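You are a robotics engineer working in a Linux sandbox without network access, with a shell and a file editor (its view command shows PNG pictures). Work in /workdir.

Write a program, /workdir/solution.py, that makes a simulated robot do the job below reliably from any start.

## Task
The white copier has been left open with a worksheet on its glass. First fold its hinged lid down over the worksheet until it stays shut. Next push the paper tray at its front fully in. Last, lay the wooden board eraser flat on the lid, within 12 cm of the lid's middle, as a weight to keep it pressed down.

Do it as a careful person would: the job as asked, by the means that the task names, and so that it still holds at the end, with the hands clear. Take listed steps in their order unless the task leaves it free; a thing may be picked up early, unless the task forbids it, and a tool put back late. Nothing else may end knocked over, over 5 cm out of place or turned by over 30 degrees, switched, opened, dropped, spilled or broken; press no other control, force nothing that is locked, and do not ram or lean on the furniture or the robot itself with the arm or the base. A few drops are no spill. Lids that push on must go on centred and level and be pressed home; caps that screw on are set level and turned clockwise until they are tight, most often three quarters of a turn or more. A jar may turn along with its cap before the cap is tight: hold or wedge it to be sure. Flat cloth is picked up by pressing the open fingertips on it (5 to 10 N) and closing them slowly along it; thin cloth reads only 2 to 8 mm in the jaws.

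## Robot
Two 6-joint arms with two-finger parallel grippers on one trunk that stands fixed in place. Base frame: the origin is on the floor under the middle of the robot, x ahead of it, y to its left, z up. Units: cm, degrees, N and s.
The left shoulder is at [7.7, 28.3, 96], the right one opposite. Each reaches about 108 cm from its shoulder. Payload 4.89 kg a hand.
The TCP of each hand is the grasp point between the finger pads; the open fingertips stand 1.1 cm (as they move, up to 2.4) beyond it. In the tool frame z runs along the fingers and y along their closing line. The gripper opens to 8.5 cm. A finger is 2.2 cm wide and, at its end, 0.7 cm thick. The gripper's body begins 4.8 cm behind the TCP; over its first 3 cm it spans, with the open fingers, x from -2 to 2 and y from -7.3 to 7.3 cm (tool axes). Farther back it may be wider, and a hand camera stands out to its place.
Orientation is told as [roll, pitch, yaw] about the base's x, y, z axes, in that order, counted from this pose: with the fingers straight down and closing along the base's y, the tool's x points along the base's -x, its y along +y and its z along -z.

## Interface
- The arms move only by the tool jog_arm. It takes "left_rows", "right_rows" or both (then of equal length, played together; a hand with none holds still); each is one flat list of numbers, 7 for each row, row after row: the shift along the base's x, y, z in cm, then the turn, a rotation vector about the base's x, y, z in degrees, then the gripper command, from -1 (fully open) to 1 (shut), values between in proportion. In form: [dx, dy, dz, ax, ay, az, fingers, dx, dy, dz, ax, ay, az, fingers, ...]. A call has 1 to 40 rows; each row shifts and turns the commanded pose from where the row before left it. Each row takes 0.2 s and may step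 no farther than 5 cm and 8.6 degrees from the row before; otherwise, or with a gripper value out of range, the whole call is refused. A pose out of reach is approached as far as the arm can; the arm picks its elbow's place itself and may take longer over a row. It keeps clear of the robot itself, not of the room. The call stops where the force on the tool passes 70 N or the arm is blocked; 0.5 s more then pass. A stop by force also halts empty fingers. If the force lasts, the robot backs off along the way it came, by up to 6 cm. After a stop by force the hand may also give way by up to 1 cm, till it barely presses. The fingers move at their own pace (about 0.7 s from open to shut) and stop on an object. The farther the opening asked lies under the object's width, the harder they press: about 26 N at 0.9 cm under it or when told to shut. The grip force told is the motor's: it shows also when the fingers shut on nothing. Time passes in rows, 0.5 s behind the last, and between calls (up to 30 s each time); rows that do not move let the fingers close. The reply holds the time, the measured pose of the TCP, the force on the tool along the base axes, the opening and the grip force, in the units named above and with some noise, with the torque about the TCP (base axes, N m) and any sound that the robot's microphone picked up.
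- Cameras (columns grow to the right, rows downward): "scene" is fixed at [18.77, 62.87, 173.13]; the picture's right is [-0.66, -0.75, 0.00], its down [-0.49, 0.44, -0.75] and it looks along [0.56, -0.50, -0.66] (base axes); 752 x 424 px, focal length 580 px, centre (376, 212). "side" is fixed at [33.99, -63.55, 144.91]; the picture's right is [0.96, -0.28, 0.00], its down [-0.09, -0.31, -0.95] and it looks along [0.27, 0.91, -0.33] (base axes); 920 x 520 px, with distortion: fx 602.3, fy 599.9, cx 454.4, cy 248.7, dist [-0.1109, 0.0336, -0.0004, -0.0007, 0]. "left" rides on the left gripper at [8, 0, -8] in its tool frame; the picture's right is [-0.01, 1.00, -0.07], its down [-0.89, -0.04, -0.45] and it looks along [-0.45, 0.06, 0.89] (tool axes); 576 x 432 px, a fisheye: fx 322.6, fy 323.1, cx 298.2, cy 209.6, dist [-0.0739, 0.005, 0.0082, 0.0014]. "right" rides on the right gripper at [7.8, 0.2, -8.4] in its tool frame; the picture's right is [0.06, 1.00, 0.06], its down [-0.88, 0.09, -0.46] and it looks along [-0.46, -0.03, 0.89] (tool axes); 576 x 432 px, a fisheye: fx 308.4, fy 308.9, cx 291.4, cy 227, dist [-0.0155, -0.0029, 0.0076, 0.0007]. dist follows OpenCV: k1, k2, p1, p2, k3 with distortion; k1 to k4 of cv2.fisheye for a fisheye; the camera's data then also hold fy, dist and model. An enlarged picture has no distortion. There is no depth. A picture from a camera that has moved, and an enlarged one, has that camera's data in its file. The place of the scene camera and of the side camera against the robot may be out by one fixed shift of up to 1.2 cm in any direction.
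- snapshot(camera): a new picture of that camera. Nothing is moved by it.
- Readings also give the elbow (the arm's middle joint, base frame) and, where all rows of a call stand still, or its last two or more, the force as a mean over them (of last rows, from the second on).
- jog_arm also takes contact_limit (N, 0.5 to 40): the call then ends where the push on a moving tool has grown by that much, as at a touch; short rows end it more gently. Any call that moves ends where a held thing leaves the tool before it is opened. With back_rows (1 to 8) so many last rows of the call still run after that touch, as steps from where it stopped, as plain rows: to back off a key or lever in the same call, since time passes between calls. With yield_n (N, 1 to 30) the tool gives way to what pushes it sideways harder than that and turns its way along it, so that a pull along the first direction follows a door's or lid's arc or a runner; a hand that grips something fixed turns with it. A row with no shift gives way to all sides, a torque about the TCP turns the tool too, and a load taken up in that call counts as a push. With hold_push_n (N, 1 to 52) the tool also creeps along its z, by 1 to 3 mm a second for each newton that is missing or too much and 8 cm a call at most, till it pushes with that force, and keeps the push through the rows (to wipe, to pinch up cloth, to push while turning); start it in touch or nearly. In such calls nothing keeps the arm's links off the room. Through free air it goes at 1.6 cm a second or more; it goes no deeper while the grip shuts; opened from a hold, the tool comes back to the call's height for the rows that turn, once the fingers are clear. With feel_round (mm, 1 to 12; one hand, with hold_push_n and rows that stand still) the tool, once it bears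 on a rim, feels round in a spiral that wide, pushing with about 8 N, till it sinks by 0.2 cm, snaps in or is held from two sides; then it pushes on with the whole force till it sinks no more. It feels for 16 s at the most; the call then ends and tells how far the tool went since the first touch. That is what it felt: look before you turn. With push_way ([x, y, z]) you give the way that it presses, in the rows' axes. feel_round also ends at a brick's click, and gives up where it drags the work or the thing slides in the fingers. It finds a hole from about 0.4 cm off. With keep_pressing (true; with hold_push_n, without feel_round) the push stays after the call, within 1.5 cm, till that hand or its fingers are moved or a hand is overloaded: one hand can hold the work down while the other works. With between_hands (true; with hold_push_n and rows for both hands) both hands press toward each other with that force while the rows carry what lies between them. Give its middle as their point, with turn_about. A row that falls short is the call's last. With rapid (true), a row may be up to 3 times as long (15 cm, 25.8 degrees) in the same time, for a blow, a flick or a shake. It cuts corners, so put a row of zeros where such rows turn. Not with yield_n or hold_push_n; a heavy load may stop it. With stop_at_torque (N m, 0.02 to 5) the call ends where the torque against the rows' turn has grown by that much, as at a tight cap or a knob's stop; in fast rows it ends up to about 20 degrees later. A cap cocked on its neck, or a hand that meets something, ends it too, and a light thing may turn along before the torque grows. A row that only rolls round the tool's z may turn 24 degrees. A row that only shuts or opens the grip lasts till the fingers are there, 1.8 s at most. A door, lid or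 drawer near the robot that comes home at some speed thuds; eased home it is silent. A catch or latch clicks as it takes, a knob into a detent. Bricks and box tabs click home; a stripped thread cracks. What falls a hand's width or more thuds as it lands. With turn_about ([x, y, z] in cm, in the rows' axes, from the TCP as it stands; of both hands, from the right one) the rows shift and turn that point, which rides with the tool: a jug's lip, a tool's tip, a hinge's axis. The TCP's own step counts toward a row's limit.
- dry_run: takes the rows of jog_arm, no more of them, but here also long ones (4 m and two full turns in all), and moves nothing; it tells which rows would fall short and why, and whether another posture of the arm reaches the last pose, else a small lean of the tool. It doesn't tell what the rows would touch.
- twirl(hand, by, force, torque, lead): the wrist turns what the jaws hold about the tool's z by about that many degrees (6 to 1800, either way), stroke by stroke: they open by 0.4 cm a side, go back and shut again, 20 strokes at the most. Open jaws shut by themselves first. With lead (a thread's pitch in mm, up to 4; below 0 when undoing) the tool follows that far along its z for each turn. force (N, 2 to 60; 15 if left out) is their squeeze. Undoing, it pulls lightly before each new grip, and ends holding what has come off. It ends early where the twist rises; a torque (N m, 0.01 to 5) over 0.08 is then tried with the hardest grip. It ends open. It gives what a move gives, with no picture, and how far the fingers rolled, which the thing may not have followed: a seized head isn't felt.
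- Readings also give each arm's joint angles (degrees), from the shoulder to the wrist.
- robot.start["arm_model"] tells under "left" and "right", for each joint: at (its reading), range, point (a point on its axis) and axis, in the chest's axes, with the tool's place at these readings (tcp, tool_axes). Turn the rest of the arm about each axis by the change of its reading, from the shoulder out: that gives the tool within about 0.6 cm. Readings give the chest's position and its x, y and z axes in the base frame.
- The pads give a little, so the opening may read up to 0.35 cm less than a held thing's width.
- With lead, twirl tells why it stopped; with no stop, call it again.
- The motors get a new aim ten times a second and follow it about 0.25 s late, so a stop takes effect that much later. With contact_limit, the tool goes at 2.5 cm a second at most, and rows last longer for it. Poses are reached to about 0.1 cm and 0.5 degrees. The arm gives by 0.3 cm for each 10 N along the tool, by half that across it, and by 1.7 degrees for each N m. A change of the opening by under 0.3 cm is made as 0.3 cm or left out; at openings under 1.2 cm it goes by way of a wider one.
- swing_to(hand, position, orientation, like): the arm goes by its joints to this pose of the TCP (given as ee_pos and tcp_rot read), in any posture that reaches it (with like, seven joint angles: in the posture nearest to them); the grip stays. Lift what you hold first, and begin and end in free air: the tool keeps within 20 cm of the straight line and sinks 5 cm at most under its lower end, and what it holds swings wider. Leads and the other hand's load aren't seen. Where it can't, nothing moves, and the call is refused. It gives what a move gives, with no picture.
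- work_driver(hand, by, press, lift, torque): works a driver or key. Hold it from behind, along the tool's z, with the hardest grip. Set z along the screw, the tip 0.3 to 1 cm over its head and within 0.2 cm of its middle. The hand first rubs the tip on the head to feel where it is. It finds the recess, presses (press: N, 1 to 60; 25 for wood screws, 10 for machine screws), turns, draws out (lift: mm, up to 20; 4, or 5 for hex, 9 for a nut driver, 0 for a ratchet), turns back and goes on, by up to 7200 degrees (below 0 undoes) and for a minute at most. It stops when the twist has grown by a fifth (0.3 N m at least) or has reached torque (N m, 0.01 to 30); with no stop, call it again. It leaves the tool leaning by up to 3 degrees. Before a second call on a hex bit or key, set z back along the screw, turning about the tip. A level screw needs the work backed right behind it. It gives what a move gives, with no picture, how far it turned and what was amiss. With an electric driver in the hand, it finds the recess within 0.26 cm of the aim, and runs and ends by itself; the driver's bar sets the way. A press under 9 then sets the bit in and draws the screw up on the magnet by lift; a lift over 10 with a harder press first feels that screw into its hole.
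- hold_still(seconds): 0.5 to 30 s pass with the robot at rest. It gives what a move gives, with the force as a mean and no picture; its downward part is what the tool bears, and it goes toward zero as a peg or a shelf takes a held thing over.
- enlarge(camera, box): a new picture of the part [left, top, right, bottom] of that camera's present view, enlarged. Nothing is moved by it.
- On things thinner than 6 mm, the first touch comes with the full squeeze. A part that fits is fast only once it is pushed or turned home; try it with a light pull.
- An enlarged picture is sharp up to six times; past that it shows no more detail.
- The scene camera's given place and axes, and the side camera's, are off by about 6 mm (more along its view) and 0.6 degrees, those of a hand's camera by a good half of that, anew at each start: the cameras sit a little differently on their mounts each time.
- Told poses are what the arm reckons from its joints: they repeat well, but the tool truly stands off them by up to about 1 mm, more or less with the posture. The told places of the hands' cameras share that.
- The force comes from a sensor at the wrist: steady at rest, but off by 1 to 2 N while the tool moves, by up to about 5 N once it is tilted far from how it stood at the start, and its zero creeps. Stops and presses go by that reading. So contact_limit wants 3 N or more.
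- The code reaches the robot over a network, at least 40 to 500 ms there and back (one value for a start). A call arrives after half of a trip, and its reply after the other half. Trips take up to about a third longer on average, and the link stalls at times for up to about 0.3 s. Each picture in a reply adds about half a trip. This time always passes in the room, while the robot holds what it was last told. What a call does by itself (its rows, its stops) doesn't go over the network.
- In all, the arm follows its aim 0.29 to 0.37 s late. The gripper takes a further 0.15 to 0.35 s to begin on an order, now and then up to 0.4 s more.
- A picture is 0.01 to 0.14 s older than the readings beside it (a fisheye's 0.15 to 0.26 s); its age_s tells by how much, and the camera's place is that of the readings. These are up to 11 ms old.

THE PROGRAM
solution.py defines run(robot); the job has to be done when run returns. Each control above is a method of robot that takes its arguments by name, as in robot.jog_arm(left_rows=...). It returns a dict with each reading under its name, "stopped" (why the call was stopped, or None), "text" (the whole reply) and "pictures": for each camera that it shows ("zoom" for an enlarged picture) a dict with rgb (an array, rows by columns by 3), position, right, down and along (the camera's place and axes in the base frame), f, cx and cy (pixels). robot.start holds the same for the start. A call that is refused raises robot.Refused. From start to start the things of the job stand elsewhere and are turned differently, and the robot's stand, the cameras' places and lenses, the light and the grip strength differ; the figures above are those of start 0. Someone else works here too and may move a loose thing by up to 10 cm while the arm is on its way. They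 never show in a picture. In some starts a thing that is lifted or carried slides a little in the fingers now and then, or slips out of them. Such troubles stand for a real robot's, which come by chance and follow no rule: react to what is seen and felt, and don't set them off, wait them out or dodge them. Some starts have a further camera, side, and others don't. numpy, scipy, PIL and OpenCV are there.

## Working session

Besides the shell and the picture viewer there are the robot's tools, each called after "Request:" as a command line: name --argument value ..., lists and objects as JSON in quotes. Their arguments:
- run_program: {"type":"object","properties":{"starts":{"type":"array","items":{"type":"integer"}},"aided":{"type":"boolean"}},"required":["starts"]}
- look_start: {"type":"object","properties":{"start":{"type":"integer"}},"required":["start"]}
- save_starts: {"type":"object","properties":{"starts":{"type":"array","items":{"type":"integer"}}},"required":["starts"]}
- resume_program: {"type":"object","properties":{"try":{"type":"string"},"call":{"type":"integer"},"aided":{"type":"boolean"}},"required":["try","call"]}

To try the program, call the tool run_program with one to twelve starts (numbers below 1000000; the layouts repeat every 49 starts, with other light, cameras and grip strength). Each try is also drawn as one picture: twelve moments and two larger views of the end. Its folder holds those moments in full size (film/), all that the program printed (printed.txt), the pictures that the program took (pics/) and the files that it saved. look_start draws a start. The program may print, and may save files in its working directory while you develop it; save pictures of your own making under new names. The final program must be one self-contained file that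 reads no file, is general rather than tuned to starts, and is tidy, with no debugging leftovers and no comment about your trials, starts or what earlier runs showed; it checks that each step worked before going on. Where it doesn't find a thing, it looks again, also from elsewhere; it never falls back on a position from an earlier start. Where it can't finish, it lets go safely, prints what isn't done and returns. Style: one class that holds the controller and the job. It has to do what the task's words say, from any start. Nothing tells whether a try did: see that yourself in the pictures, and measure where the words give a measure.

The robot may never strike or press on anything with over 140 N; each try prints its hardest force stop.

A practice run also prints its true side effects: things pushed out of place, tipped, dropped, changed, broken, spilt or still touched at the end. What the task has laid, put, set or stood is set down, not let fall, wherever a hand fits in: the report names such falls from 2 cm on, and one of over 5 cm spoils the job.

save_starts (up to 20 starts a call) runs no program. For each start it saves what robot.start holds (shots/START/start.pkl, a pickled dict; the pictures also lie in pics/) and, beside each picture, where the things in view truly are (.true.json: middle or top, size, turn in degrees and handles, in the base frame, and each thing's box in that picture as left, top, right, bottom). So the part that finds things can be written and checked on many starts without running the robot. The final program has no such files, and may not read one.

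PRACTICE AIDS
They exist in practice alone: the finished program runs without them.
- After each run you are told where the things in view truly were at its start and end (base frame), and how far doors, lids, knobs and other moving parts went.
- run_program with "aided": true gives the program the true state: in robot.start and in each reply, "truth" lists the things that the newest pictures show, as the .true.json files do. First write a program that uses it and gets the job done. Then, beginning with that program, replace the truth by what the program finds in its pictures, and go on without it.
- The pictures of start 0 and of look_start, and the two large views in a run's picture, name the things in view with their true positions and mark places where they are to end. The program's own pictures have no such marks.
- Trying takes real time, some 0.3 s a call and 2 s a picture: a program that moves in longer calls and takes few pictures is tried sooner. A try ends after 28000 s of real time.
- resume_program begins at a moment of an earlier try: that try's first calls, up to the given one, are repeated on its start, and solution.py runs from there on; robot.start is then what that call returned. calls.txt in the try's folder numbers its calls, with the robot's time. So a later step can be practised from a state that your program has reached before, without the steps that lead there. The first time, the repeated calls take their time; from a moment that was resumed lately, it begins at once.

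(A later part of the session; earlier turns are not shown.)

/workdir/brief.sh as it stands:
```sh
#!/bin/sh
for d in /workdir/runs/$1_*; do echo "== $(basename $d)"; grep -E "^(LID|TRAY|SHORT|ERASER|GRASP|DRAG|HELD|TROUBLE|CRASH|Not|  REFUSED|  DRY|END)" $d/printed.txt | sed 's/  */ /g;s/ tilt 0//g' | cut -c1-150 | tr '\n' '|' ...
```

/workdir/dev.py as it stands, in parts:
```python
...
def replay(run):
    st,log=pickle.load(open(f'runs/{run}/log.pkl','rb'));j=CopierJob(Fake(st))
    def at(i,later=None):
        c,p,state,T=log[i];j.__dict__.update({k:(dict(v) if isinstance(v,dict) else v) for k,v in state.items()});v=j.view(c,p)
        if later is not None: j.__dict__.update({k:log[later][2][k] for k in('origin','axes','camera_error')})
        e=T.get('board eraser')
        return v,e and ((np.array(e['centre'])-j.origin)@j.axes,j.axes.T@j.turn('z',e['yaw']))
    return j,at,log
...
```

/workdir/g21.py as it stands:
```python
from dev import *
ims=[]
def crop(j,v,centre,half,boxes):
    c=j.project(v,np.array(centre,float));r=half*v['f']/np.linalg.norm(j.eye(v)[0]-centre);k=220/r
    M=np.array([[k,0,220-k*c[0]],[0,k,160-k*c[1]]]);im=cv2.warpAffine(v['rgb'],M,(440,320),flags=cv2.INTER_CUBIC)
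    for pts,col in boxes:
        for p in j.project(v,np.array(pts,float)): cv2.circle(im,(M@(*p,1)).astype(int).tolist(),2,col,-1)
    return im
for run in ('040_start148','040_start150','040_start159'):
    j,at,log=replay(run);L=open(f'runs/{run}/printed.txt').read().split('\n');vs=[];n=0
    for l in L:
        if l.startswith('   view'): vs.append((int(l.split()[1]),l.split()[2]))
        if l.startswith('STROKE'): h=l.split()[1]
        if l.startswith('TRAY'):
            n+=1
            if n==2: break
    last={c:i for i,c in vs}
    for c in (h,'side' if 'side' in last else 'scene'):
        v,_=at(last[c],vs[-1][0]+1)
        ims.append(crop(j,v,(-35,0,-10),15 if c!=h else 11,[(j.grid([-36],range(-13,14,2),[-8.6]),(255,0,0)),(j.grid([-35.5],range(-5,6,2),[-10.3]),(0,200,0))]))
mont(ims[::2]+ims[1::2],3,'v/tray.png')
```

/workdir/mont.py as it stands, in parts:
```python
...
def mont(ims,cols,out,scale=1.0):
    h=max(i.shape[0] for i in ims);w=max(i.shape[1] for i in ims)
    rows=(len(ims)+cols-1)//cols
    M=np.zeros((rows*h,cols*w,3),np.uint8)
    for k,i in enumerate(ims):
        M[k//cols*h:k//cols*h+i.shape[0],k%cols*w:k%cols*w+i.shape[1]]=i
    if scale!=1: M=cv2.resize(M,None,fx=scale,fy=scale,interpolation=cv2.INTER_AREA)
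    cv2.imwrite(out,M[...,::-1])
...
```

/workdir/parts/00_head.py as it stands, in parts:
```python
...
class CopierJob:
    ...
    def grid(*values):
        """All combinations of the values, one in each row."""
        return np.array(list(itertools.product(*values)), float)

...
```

```bash
cd /workdir && for s in 91 336 483; do echo == $s; awk '/^STROKE/{n++} n==2' runs/044_start$s/printed.txt | sed '/^ERASER/q' | grep -v "plan" | cut -c1-100 | grep -vE "^  [0-9.]+ l .*gap [3-9]" | tr '\n' '|' | sed 's/|   view/ v/g;s/  */ /g' | tr '|' '\n'; done
cat > g26.py <<'EOF'
from dev import *
exec(open('g21.py').read().split('ims=[]')[1].split('for run in')[0])
ims=[]
for run in ('044_start91','044_start336'):
    j,at,log=replay(run);L=open(f'runs/{run}/printed.txt').read().split('\n');vs=[];n=0
    for l in L:
        if l.startswith('   view'): vs.append((int(l.split()[1]),l.split()[2]))
        if l.startswith('TRAY'):
            n+=1
            if n==2: break
    last={c:i for i,c in vs}
    for c in ('left','scene','side'):
        v,_=at(last[c],vs[-1][0]+1)
        ims.append(crop(j,v,(-35,0,-10),24 if c!='left' else 13,[(j.grid([-36],range(-13,14,2),[-8.6]),(255,0,0)),(j.grid([-35.5],range(-5,6,2),[-10.3]),(0,200,0)),(j.grid([-28.5],range(-21,14,2),[0]),(0,0,255))]))
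mont(ims,3,'v/tray.png',.85)
EOF
python g26.py
```

```text
== 91
STROKE left [[30.0, 55.0, 90.0], [30.0, 80.0, 120.0]]
 66.8 l 28 [-51.12 6.89 -8.28] F [-0.9 -0.6 -2.8] op 0.0 gap 2.71 
 70.4 l 13 [-49.62 5.32 -9.39] F [-0.7 -1. -2.6] op 0.0 gap 0.62 15
 75.9 l 36 [-43.27 5.09 -9.52] F [-0.3 -1.4 -2.4] op 0.0 gap -1.49 35 stopped in row 23 (left ha
 77.4 l 34 [-43.22 5.05 -9.42] F [-1.5 -1.3 -1.9] op 0.0 gap -1.46 7 stopped in row 4 (left hand
 83.9 l 28 [-40.2 5.04 -9.4 ] F [-12.1 -2. 1.2] op 0.0 gap -1.44 15
 89.9 l 28 [-37. 5.34 -9.25] F [-2.4 -1.5 0.4] op 0.0 gap -1.27 15 stopped in row 27 (left ha
SHORT -0.37
 91.4 l 3 [-38.99 5.35 -9.27] F [-0.2 -1.2 -3.2] op 0.0 gap -1.28 
 94.2 l 10 [-45.16 5.19 -9.8 ] F [-0.3 -1.6 -3. ] op 0.0 gap -1.28 v 16 scene v 17 right v 18 left v 19 side
COPIER share 0.81 [ 7.21 118.05 91.78] 89.54 0.5s
TRAY 0.6 None
SURVEY right [-16. -23.5 -8.8]
SURVEY left [-16. -23.5 -8.8] v 20 left v 21 left
COPIER share 0.77 [ 7.33 118.08 91.78] 89.46 0.6s
ERASER [-13.78 -27.41 -10.5 ] -5 tilt 0 
== 336
STROKE left [[30.0, 55.0, 90.0], [30.0, 80.0, 120.0]]
 100.6 l 29 [-51.29 6.23 -8.09] F [-0.6 2.7 -0.6] op 0.0 gap 2.98 
 104.2 l 14 [-49.54 5.33 -9.4 ] F [-0.4 2.8 0.6] op 0.0 gap 0.63 15
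 109.4 l 36 [-43.54 5.09 -9.47] F [0.8 3.6 1.6] op 0.0 gap -1.47 35 stopped in row 22 (left hand
 110.9 l 36 [-43.48 5.11 -9.41] F [-2.7 3.3 3.2] op 0.0 gap -1.44 7 stopped in row 4 (left han
 117.4 l 29 [-40.26 5.1 -9.38] F [-11.2 2.7 5.5] op 0.0 gap -1.40 15
 124.1 l 29 [-36.8 5.26 -9.4 ] F [-3.1 4.5 3.6] op 0.0 gap -1.42 15 stopped in row 29 (left h
SHORT -0.53
 125.4 l 3 [-38.71 5.09 -9.48] F [0.7 3.3 1.2] op 0.0 gap -1.51 
 128.1 l 10 [-45.13 5.21 -9.81] F [0.5 3.4 0.8] op 0.0 gap -1.28 v 24 scene v 25 right v 26 left v 27 side
COPIER share 0.80 [ 6.98 118.45 91.68] 89.66 0.8s
TRAY 0.0 None
SURVEY right [-16. -23.5 -8.8]
SURVEY left [-16. -23.5 -8.8] v 28 left v 29 left
COPIER share 0.76 [ 7.01 118.47 91.68] 89.67 0.8s
ERASER [-14.31 -27.55 -10.48] -5 tilt 0 
== 483
STROKE left [[30.0, 55.0, 90.0], [30.0, 70.0, 120.0]]
 74.2 l 31 [-50.9 3.19 -8.24] F [-2.1 -1.8 -3.6] op 0.0 gap 2.86 
 78.6 l 15 [-49.38 2.21 -9.45] F [-2.4 -2.3 -4.9] op 0.0 gap 0.59 15
 86.2 l 31 [-38.51 1.68 -9.94] F [-7. -4.4 -4.7] op 0.0 gap -2.07 35
 89.2 l 26 [-37.75 1.71 -9.91] F [-5.5 -5.6 -3.9] op 0.0 gap -2.17 7 stopped in row 11 (left han
 91.2 l 8 [-37.74 1.72 -9.91] F [-5.5 -5.4 -4.8] op 0.0 gap -2.18 15 stopped in row 6 (left hand
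SHORT 0.08
 92.9 l 3 [-39.7 1.65 -9.95] F [-2.9 -4.5 -5.9] op 0.0 gap -1.80 
 95.7 l 9 [-44.96 2.16 -9.69] F [-2.6 -3.8 -6. ] op 0.0 gap -0.91 v 16 scene v 17 right v 18 left v 19 side
COPIER share 0.92 [ 7.14 118.82 91.59] 89.61 0.5s
TRAY 0.8 None
SURVEY right [-16. -23.5 -8.8]
SURVEY left [-16. -23.5 -8.8] v 20 left v 21 left
COPIER share 0.92 [ 7.08 118.35 91.58] 89.56 0.6s
ERASER [-14.24 -27.47 -10.48] -5 tilt 0 
```

View /workdir/v/tray.png

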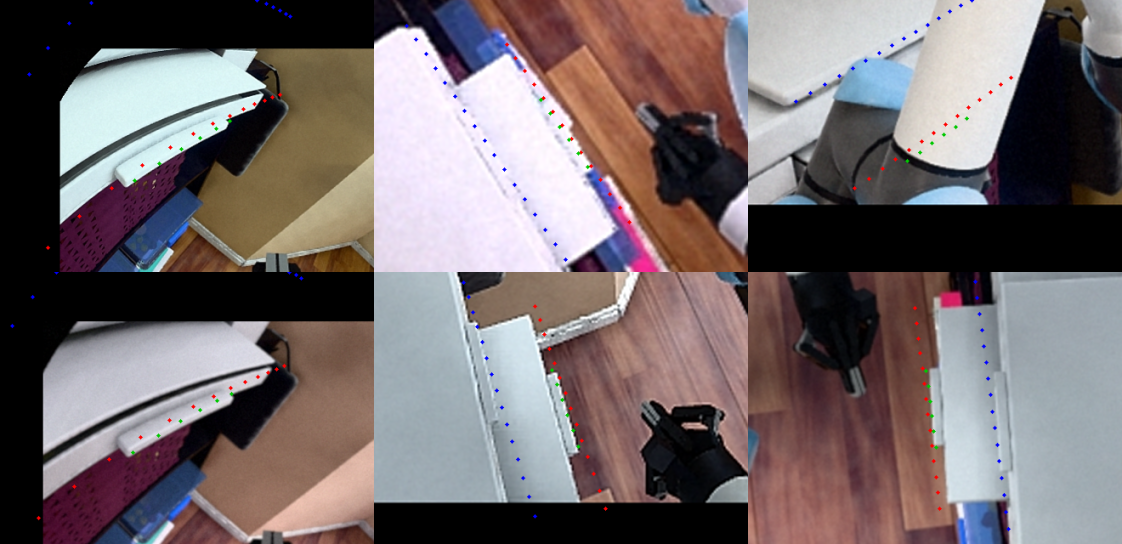

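```bash
cd /workdir && ls && wc -l parts/* && cat build.sh && cat edit.py
```

```text
aided_tail.py
base.py
brief.sh
build.sh
dev.py
dev_tail.py
edit.py
fitpush.py
g1.py
g10.py
g11.py
g12.py
g13.py
g14.py
g15.py
g16.py
g17.py
g18.py
g19.py
g2.py
g20.py
g21.py
g22.py
g23.py
g24.py
g25.py
g26.py
g3.py
g4.py
g5.py
g6.py
g7.py
g8.py
g9.py
kin.py
lib.py
lint.py
mkresume.py
mont.py
odd.py
p1.py
p10.py
p11.py
p12.py
p13.py
p14.py
p15.py
p16.py
p17.py
p2.py
p3.py
p4.py
p5.py
p6.py
p7.py
p8.py
p9.py
parts
parts_nudge
parts_v2
parts_v3
parts_v4
parts_v5
pics
probe2.py
probe3.py
probe4.py
probe5.py
probe6.py
probe7.py
probe_tail.py
runs
shots
sim.py
slipsum.py
solution.py
solution_v5_final.txt
start0
summ.py
t.py
v
  131 parts/00_head.py
  111 parts/10_camera.py
  156 parts/15_copier_sight.py
  135 parts/20_eraser_sight.py
  129 parts/30_arm.py
  208 parts/40_motion.py
   79 parts/45_view.py
   70 parts/50_copier_steps.py
  175 parts/60_grasp.py
  209 parts/70_eraser_steps.py
   43 parts/80_job.py
 1446 total
#!/bin/sh
cd /workdir
if [ "$1" = final ]; then cat parts/*.py > solution.py; else cat parts/*.py dev_tail.py > solution.py; fi
python -c "import ast;ast.parse(open('/workdir/solution.py').read())"
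def sub(f,a,b):
    f='/workdir/parts/'+[x for x in __import__('os').listdir('/workdir/parts') if x.startswith(f)][0]
    s=open(f).read();assert s.count(a)==1,(f,a,s.count(a));open(f,'w').write(s.replace(a,b))
def method(f,name,new):
    f='/workdir/parts/'+[x for x in __import__('os').listdir('/workdir/parts') if x.startswith(f)][0]
    import re
    s=open(f).read();a=s.index('    def %s('%name);m=re.search(r'\n\n(    (def |@|# ---)|\ndef )',s[a:]);b=a+m.start()+1 if m else len(s)
    open(f,'w').write(s[:a]+new.strip('\n')+'\n'+s[b:])
```

```bash
cd /workdir && cat parts/0* parts/1* | head -420
```

```text
"""Shut the copier's lid, push its paper tray in and lay the board eraser on the lid.

The copier is found in the pictures, and all planning is done in its own frame: the origin is on
the lid's hinge, x runs from the copier's front to its back, y to the left and z up (cm, degrees).
"""
import itertools
from types import SimpleNamespace

import cv2
import numpy as np
from scipy.ndimage import gaussian_filter1d, map_coordinates
from scipy.optimize import minimize
from scipy.spatial.transform import Rotation

X, Y, Z = np.eye(3)
HANDS = ("right", "left")
FINGERS_DOWN = np.diag([-1.0, 1.0, -1.0])

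# The arms and their grippers.
UPPER_ARM, FOREARM, WRIST_ASIDE, WRIST_AHEAD, TOOL_LENGTH = 42.5, 39.2, 13.4, 10.0, 24.2
JOINTS_LOW = np.array([-160.0, -50.0, 16.0, -55.0, 35.0, -170.0])
JOINTS_HIGH = np.array([160.0, 105.0, 152.0, 260.0, 135.0, 170.0])
CM_PER_DEGREE = np.array([1.2, 1.2, 0.9, 0.45, 0.4, 0.15])
ARM_BALLS = 25  # so many balls outline an arm without its hand
WIDE_OPEN = 8.5
HALF_FINGER = 1.1
SHAFT_RADIUS = 1.3  # of the shut fingers, just behind their tips
CLEARANCE, SLIDE_HOVER, CARRY_HEIGHT = 4.5, 3.0, 3.5
PUSH_DEPTH, PUSH_GAP, SLIDE_STEP = 0.7, 0.5, 0.35
DRAG_PRESS = 15.0
LEAST_ROOM = 0.45
SEAT_ERROR = np.array([0.3, 0.3, 0.5, 0.006, 0.006, 0.006])  # of a camera on its mount, in cm and radians

# The copier's build.
BODY = (-28.5, 0.9, -21.5, 21.5, -12.2, -2.45)  # boxes are: x from, to, y from, to, z from, to
LID = (-28.5, 0.0, -21.5, 13.5, -1.8, 0.0)
OUTPUT_SHELF = (-36.0, -28.0, -13.0, 13.0, -9.3, -8.6)
GLASS = (-23.95, -1.1, -19.45, 10.95, -2.3, -2.3)
COPY_KEY, KEY_RADIUS = np.array([-22.5, 17.2, -1.95]), 1.45
CORNER_RADIUS = 0.6
LID_PRESS_RADIUS = 26.3
LID_HALF_OPEN = 45.0
LID_MIDDLE = np.array([-14.4, -4.0, 0.0])
TRAY_HANDLE = np.array([-35.5, 0.0, -10.3])
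SHELF_Z, SHELF_FRICTION = -12.2, 0.5
SHELF = (-27.0, 2.5, -33.7, 45.0, -14.0, SHELF_Z)
OPEN_CORNER = np.array([-23.0, -30.0])  # where a hand has most room on the shelf right of the copier
STRIP_SIGHT = np.array([-16.0, -23.5, -8.8])  # in view from wherever the shelf right of the copier is

# What stands round it.
COPIER_BOX = (-28.7, 1.0, -21.5, 21.5, -40.0, 0.0)
ROOM = np.array([
    (-29.5, 9.0, -33.7, 45.0, -200.0, -13.7),      # shelf, lowered to let the fingertips near
    (-29.0, 9.0, 23.0, 200.0, -200.0, 6.0),        # things on the left
    (3.0, 90.0, -200.0, 200.0, -200.0, 200.0),     # back wall
    (-0.5, 9.0, -34.0, -25.0, -20.0, 4.5),         # plug
    (-1.5, 9.0, 42.0, 200.0, 14.0, 200.0),         # picture on the back wall
    (-57.5, 90.0, -200.0, -43.1, -200.0, 200.0),   # side wall
    (-42.3, -6.2, -60.0, -40.4, 26.4, 200.0),      # pictures on the side wall
    (-34.0, -15.0, -60.0, -34.5, -200.0, -12.5),   # bag
    (-74.0, 0.0, -200.0, -49.0, -200.0, 200.0),    # window bay
    (-92.0, 0.0, -200.0, -62.0, -200.0, 200.0),
    (-200.0, 0.0, -200.0, -80.0, -200.0, 200.0),
])
TRUNK = np.array([(-16.0, 19.0, -58.0, 58.0, 0.0, 82.0), (-16.0, -2.0, -6.0, 6.0, 0.0, 190.0)])

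# The eraser: a wooden block on a felt pad.
ERASER = np.array([11.0, 4.6, 3.4])
WOOD, EDGE_RADIUS = (-5.5, 5.5, -2.3, 2.3, -0.5, 1.7), 0.5
WOOD_MIDDLE = np.mean(WOOD[4:]) * Z
FRICTION_RADIUS = 5.5  # how far from its middle the shelf rubs on it, on average
NARROW_GRIP = 4.2  # below this opening it is held by its top and its felt, as when it lay on its side
TIPPED = 55.0  # turned so far from its side, it settles on its felt
LYING = np.array([3, 3, 0.05, 0.002, 0.002, 0.6])  # how free its pose is as it lies, in cm and radians
GRIPPED = np.array([0.25, 0.25, 0.12, 0.01, 0.01, 0.02])  # and as it sits between the fingers
SWELL = 0.05  # how much larger or smaller it may look all round


class CopierJob:
    """The controller of both arms and the job that they do."""

    def __init__(self, robot):
        self.robot = robot
        self.reading = robot.start
        self.origin, self.axes = np.zeros(3), np.eye(3)
        chest = np.array(robot.start["chest position"])
        self.base = {h: chest + robot.start["arm_model"][h]["point"][0] for h in HANDS}
        self.opening = {h: min(robot.start[h + "_opening"], WIDE_OPEN) for h in HANDS}
        self.asked = dict(self.opening)
        self.mount = {}
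        for hand in HANDS:
            picture, (place, turn) = robot.start["pictures"][hand], self.pose(hand)
            self.mount[hand] = ((picture["position"] - place) @ turn, picture["along"] @ turn)
        self.camera_error = {name: np.zeros(6) for name in robot.start["pictures"]}
        self.known_seats, self.room = (0.0, 1.0), ROOM
        self.white = {name: np.full(3, 210.0) for name in self.camera_error}
        self.home = {h: self.joints(h) for h in HANDS}
        self.lid_angle, self.tray_out = LID_HALF_OPEN, 0.0
        self.eraser = self.felt_height = None
        self.held, self.loose, self.views, self.surveyed = {}, [], [], set()
        self.working, self.slips, self.drag_proven = HANDS[0], 0, False
        self.random = np.random.default_rng(0)

    # ---------------------------------------------------------------- geometry

    @staticmethod
    def turn(axes, degrees):
        """Rotation matrices for turns about the named fixed axes, in their order."""
        return Rotation.from_euler(axes, degrees, degrees=True).as_matrix()

    @staticmethod
    def angle(one, two):
        """The angle between rotation matrices."""
        return np.degrees(Rotation.from_matrix(two @ np.swapaxes(one, -1, -2)).magnitude())

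    @staticmethod
    def grid(*values):
        """All combinations of the values, one in each row."""
        return np.array(list(itertools.product(*values)), float)

    @staticmethod
    def box_distance(points, boxes):
        """The signed distance from each point to the nearest of the boxes."""
        x, y, z = np.moveaxis(points, -1, 0).astype(np.float32, order="C")
        nearest = np.full(x.shape, np.inf, np.float32)
        for x0, x1, y0, y1, z0, z1 in np.asarray(boxes, np.float32):
            out = [np.maximum(lo - v, v - hi) for v, lo, hi in ((x, x0, x1), (y, y0, y1), (z, z0, z1))]
            inside = np.minimum(np.maximum(np.maximum(out[0], out[1]), out[2]), 0)
            nearest = np.minimum(nearest, np.sqrt(sum(np.maximum(o, 0) ** 2 for o in out)) + inside)
        return nearest.astype(float)

    @staticmethod
    def hidden(points, eyes, boxes):
        """Whether any of the boxes stands between each point and its eye."""
        way = eyes - points + 1e-9
        covered = np.zeros(way.shape[:-1], bool)
        for box in np.asarray(boxes):
            one, two = (box[::2] - points) / way, (box[1::2] - points) / way
            covered |= np.maximum(np.minimum(one, two).max(-1), 0) < np.minimum(np.maximum(one, two).min(-1), 1)
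        return covered

    @staticmethod
    def outline(box, radius, eye, spacing):
        """Points on the outline of a box with rounded edges as the eye sees it, and the ways out there."""
        middle, half = np.mean(np.reshape(box, (3, 2)), 1), np.diff(box)[::2] / 2 - radius
        points, ways = [], []
        for axis, one, two in itertools.product(range(3), (-1, 1), (-1, 1)):
            run, sides = np.roll(X, axis), np.roll((0, one, two), axis)
            marks = np.linspace(-half[axis], half[axis], 2 * int(2 * half[axis] / spacing) + 3)[1::2]
            edge = middle + sides * half + np.outer(marks, run)
            out = np.cross(edge - eye, run)
            out *= (np.sign(out @ sides) / np.linalg.norm(out, axis=1))[:, None]
            on_outline = (out * sides >= 0).all(1)
            points.append((edge + radius * out)[on_outline])
            ways.append(out[on_outline])
        return np.concatenate(points), np.concatenate(ways)

    @staticmethod
    def solve(rows, misses, spreads, prior_misses, prior_spreads):
        """The step that best explains the misses, with little heed of those that disagree with the rest."""
        step = np.zeros(len(prior_spreads))
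        for tolerance in (8, 4, 2, 1, 1):
            weights = 1 / (spreads ** 2 + ((misses - rows @ step) / tolerance) ** 2) * spreads
            weighted = rows * weights[:, None] ** 2
            step = np.linalg.solve(weighted.T @ rows + np.diag(prior_spreads ** -2.0),
                                   weighted.T @ misses + prior_misses / prior_spreads ** 2)
        return step

    # ---------------------------------------------------------------- pictures

    def look(self, camera):
        return self.view(camera, self.robot.snapshot(camera=camera)["pictures"][camera])

    def look_round(self):
        return [self.look(camera) for camera in self.camera_error]

    def view(self, camera, picture):
        """A picture, with the state of things as it was taken and a mask of what the robot leaves free."""
        view = dict(picture, camera=camera, lid_angle=self.lid_angle, colours=picture["rgb"].astype(np.float32))
        free = np.zeros(picture["rgb"].shape[:2], np.uint8)
        free[3:-3, 3:-3] = 1
        if camera in HANDS:
            rows, columns = np.indices(free.shape)
            free[np.hypot(columns - view["cx"], rows - view["cy"]) > 0.97 * view["f"]] = 0
        lens, axes = self.eye(view)
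        for hand in HANDS:
            place, turn = self.pose(hand)
            centres, radii = self.bulk(hand, self.joints(hand))
            balls = self.finger_balls(self.opening[hand])
            centres = np.vstack([np.delete(centres[0], -2, 0), place + balls[:, :3] @ turn.T])
            radii = np.append(np.delete(radii, -2), balls[:, 3])
            distances = np.linalg.norm(centres - lens, axis=1)
            ahead = ((centres - lens) @ axes[2] > 0.4 * distances) & (distances > radii + 1)
            sizes = view["f"] * radii[ahead] / np.sqrt(distances[ahead] ** 2 - radii[ahead] ** 2)
            for pixel, size in zip(self.project(view, centres[ahead]), sizes):
                cv2.circle(free, np.clip(pixel, -9999, 9999).astype(int).tolist(), int(size) + 2, 0, -1)
        return dict(view, free=free)

    def eye(self, view):
        """The camera's place and its axes (rows: right, down, along), corrected by what is known of its seat."""
        axes, error = np.array([view["right"], view["down"], view["along"]]), self.camera_error[view["camera"]]
        return ((view["position"] + error[:3] @ axes - self.origin) @ self.axes,
                Rotation.from_rotvec(-error[3:]).as_matrix() @ axes @ self.axes)

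    def project(self, view, points):
        """Where points show in a picture, as column and row."""
        lens, axes = self.eye(view)
        x, y, z = np.moveaxis((points - lens) @ axes.T, -1, 0)
        if view.get("model") == "fisheye":
            radius = np.hypot(x, y) + 1e-9
            angle = np.minimum(np.arctan2(radius, z), 1.3)
            scale = angle * np.polyval([*view["dist"][::-1], 1], angle ** 2) / radius
            x, y = x * scale, y * scale
        else:
            depth = np.maximum(z, 0.75 * np.hypot(x, y) + 1e-9)
            x, y = x / depth, y / depth
            k1, k2, p1, p2, k3 = view.get("dist", np.zeros(5))
            square = x * x + y * y
            scale = np.polyval([k3, k2, k1, 1], square) + 2 * (p1 * y + p2 * x)
            x, y = x * scale + p2 * square, y * scale + p1 * square
        return np.stack([view["f"] * x + view["cx"], view.get("fy", view["f"]) * y + view["cy"]], -1) - 0.5

    def sample(self, view, image, points):
        """The image's values where the points show, and which of them lie in the picture's free part."""
        pixels = np.moveaxis(self.project(view, points), -1, 0)[::-1]
        return map_coordinates(image, pixels, order=1), map_coordinates(view["free"], pixels, order=0) > 0

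    def profiles(self, view, image, points, ways, reach):
        """Values across edges, four to a pixel; which edges are in free view; the size of a pixel there."""
        pixel = np.linalg.norm(points - self.eye(view)[0], axis=-1) / view["f"]
        marks = np.arange(-reach, reach + 0.1, 0.25)[:, None]
        values, free = self.sample(view, image, points[..., None, :] + marks * (pixel[..., None] * ways)[..., None, :])
        return values, free.all(-1), pixel

    def edges(self, view, image, points, ways, reach):
        """How far out from each point the image falls off, whether it clearly does, and a pixel's size there."""
        values, free, pixel = self.profiles(view, image, points, ways, reach + 3)
        steepest = gaussian_filter1d(values, 3, order=1)[:, 12:-12].argmin(1)
        inside, outside = (values[np.arange(len(values)), steepest + offset] for offset in (0, 24))
        clear = free & (outside < 0.7 * inside - 12) & (steepest > 0) & (steepest < 8 * reach)
        return (steepest / 4 - reach) * pixel, clear, pixel

    # ---------------------------------------------------------------- seeing the copier

    def spot_copier(self, views):
        """Likely frames, the best first, by the look of the open copier's top: dark glass, white deck, green key."""
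        self.origin, self.axes = np.zeros(3), np.eye(3)
        yaws, patterns = np.arange(-138, 139, 4), []
        for yaw in yaws:
            spots = self.grid(range(-36, 37), range(-36, 37), [0]).reshape(73, 73, 3) @ self.turn("z", yaw) + LID_MIDDLE
            glass, deck = (self.box_distance(spots, [(*box[:4], -99, 99)]) for box in (GLASS, BODY))
            key = np.linalg.norm((spots - COPY_KEY)[..., :2], axis=-1)
            parts = [(glass > 0.5) & (deck < 0) & (key > 2), (glass < 0) & ((glass > -1) | (spots[..., 0] > -6)),
                     (deck > 0.5) & (deck < 3) & (abs(spots[..., 0] + 18) < 10), key < 2, (key > 3) & (key < 4.5)]
            white, dark, beside, green, plain = (part / part.sum() for part in parts)
            patterns.append(np.dstack([white - 0.7 * dark - 0.3 * beside, 0.5 * (green - plain)]).astype(np.float32))
        images = []
        for view in views:
            colours = view["colours"] / np.percentile(view["colours"][::4, ::4], 90, axis=(0, 1))
            red, green, blue = np.moveaxis(colours, -1, 0)
            images.append((np.clip(2.5 * colours.min(-1) - 0.9, -0.5, 0.5),
                           np.clip(4 * (green - np.maximum(red, blue)) / (green + 0.2), 0, 1)))
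        floor, found = self.grid(range(-90, 170), range(-170, 171), [0]).reshape(260, -1, 3), []
        for height in np.arange(76, 108, 2):
            plane = np.zeros((*floor.shape[:2], 2), np.float32)
            for (view, pair), layer in itertools.product(zip(views, images), range(2)):
                plane[..., layer] += np.multiply(*self.sample(view, pair[layer], floor + height * Z))
            for yaw, pattern in zip(yaws, patterns):
                _, score, _, (column, row) = cv2.minMaxLoc(cv2.matchTemplate(plane, pattern, cv2.TM_CCORR))
                found.append((score, yaw, floor[row + 36, column + 36] + (height - GLASS[5]) * Z))
        frames = []
        for _, yaw, middle in sorted(found, key=lambda option: -option[0]):
            axes = self.turn("z", yaw)
            if all(np.linalg.norm(middle - axes @ LID_MIDDLE - origin) > 12 for origin, _ in frames):
                frames.append((middle - axes @ LID_MIDDLE, axes))
        return frames

    def behind_lid(self, view, points):
        hinge = self.turn("y", view["lid_angle"])
        return self.hidden(points @ hinge, self.eye(view)[0] @ hinge, [LID])

    def copier_edges(self, view):
        """Points at which the copier's white gives way to something darker, and the ways across there."""
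        lens = self.eye(view)[0]
        round_key = self.turn("z", np.arange(0, 360, 24)[:, None]) @ X
        points, ways = [COPY_KEY + KEY_RADIUS * round_key], [-round_key]
        if view["lid_angle"]:
            corners = self.grid(GLASS[:2], GLASS[2:4], GLASS[5:])[[0, 2, 3, 1]]
            for start, end in zip(corners, np.roll(corners, -1, 0)):
                points.append(np.linspace(start, end, 20)[1:-1])
                ways.append(np.tile(np.cross(Z, end - start), (18, 1)))
        points, ways = np.concatenate(points), np.concatenate(ways)
        ways = np.cross(np.cross(Z, ways), lens - points)
        ways /= np.linalg.norm(ways, axis=1, keepdims=True)
        shown = ~self.behind_lid(view, points) & (lens[2] > 4)
        points, ways = points[shown], ways[shown]
        solids = {BODY} if view["lid_angle"] else {BODY, LID}
        for solid in solids:
            rim, out = self.outline(solid, CORNER_RADIUS, lens, 2.5 if view["lid_angle"] else 1.2)
            bare = ~self.hidden(2 * rim - lens, lens, [*solids - {solid}, OUTPUT_SHELF])
            bare &= (rim[:, 0] < -3) & (rim[:, 2] > SHELF_Z + 1) & (np.linalg.norm(rim - lens, axis=1) > 8)
            if view["lid_angle"]:
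                bare &= ~self.behind_lid(view, rim)
            points, ways = np.vstack([points, rim[bare]]), np.vstack([ways, out[bare]])
        return points, ways

    def fit_copier(self, views=(), reaches=(6, 3)):
        """Adjust the frame and the cameras' seats to the copier's edges in all views kept so far.

        Returns the share of the expected edge points that are found where the fit has them.
        """
        self.views += views
        cameras = list(self.camera_error)
        seats, doubt = self.known_seats
        spreads = np.concatenate([[3, 3, 3 if self.felt_height is None else 0.05, 0.1],
                                  *(doubt * SEAT_ERROR * (0.55 if camera in HANDS else 1.5) for camera in cameras)])
        for reach in reaches:
            rows, misses, pixels, expected = [], [], [], 20
            for view in self.views:
                (points, ways), (lens, axes) = self.copier_edges(view), self.eye(view)
                miss, clear, pixel = self.edges(view, view["colours"].min(-1), points, ways, reach)
                row = np.zeros((len(points), len(spreads)))
                row[:, :4] = np.column_stack([ways, np.cross(points, ways)[:, 2]])
                first = 4 + 6 * cameras.index(view["camera"])
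                row[:, first:first + 6] = -np.hstack([ways @ axes.T, np.cross(points - lens, ways) @ axes.T])
                expected += self.sample(view, view["free"], points)[1].sum()
                rows.append(row[clear])
                misses.append(miss[clear])
                pixels.append(pixel[clear])
            rows, misses, pixels = map(np.concatenate, (rows, misses, pixels))
            lower = 0 if self.felt_height is None else self.origin[2] - self.felt_height
            drift = np.concatenate(list(self.camera_error.values())) - seats
            step = self.solve(rows, misses, np.hypot(pixels, 0.12), -np.append([0, 0, lower, 0], drift), spreads)
            self.origin = self.origin + self.axes @ step[:3]
            self.axes = self.axes @ self.turn("z", np.degrees(step[3]))
            for camera, change in zip(cameras, step[4:].reshape(-1, 6)):
                self.camera_error[camera] += change
        return (abs(misses - rows @ step) < 1.5 * pixels + 0.1).sum() / expected

    def place_copier(self, views):
        """Try the likely frames in the newest views in turn. Tells whether the copier's edges fit one of them."""
        cameras = list(self.camera_error)
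        self.camera_error = {camera: np.zeros(6) for camera in cameras}
        for (origin, axes), enough in zip(self.spot_copier(views[-len(cameras):]), (0.62, 0.72, 0.72, 0.72)):
            self.origin, self.axes, self.views = origin, axes, []
            self.camera_error = {camera: np.zeros(6) for camera in cameras}
            if self.fit_copier(views, (12, 12, 8, 4, 3)) > enough:
                return True
        return False

    def refit_copier(self, views):
        """Fit the frame to new views alone, for a copier that has given way. Returns how far back it went."""
        before, self.views = self.origin, []
        self.known_seats = np.concatenate(list(self.camera_error.values())), 0.3
        self.fit_copier(views, (20, 14, 10, 6, 3))
        slide = (self.origin - before) @ self.axes[:, 0]
        self.room = self.room - (slide, slide, 0, 0, 0, 0)
        return slide

    def balanced(self, view):
        """The picture's colours as shares of the copier's white, as this camera last saw it from above."""
        spots = self.grid(range(-26, 0, 3), range(-20, 21, 3), [-1])
        columns, rows = self.project(view, spots)[self.sample(view, view["free"], spots)[1]].T.astype(int)
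        if len(rows) > 20 and self.eye(view)[0][2] > 12:
            colours = view["colours"][rows, columns]
            pale = colours.min(1)
            self.white[view["camera"]] = np.maximum(colours[pale >= np.percentile(pale, 75)].mean(0), 30)
        return view["colours"] / self.white[view["camera"]]

    def see_lid(self, views):
        """The angle at which the lid's outline shows best, with nothing dark inside it."""
        angles = np.arange(0, 84, 1.5)
        scores, face = np.zeros(len(angles)), self.grid(range(-27, -4, 2), range(-20, 13, 3), [-1])
        for view in views:
            pale = self.balanced(view).min(-1)
            for index, hinge in enumerate(self.turn("y", angles[:, None])):
                rim, out = self.outline(LID, CORNER_RADIUS, self.eye(view)[0] @ hinge, 1.0)
                values, free, _ = self.profiles(view, pale, rim @ hinge.T, out @ hinge.T, 4.5)
                slopes = gaussian_filter1d(gaussian_filter1d(np.log(values + 0.1), 3, order=1), 1.5, axis=0)
                scores[index] += (np.tanh(abs(slopes[free & (rim[:, 0] < -10), 12:-12]).max(1) / 0.012) - 0.4).sum()
                values, free = self.sample(view, pale, face @ hinge.T)
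                scores[index] -= (free & (values < 0.3)).sum()
        return angles[scores.argmax()]

    def see_tray(self, views):
        """How far out the tray stands: as far as it is white along the way of its handle. None if that is hidden."""
        slides = np.arange(0, 25, 0.2)
        points = TRAY_HANDLE - self.grid(slides, range(-3, 4), [0]).reshape(len(slides), -1, 3)
        votes = np.zeros(len(slides))
        for view in views:
            colours, lens = self.balanced(view), self.eye(view)[0]
            values, free = self.sample(view, 2 * colours.min(-1) - colours.max(-1), points)
            free &= ~self.hidden(points, lens, np.array([BODY, OUTPUT_SHELF]) + (-0.5, 0.5) * 3)
            free &= ~self.behind_lid(view, points) & ((lens - points) @ (Z + 0.6 * X) > 0)
            votes += (np.clip(6 * (values - 0.45), -1, 1) * free).sum(1)
        front = np.cumsum(votes).argmax()
        return slides[front] if votes[front:front + 8].sum() < -15 else None
```

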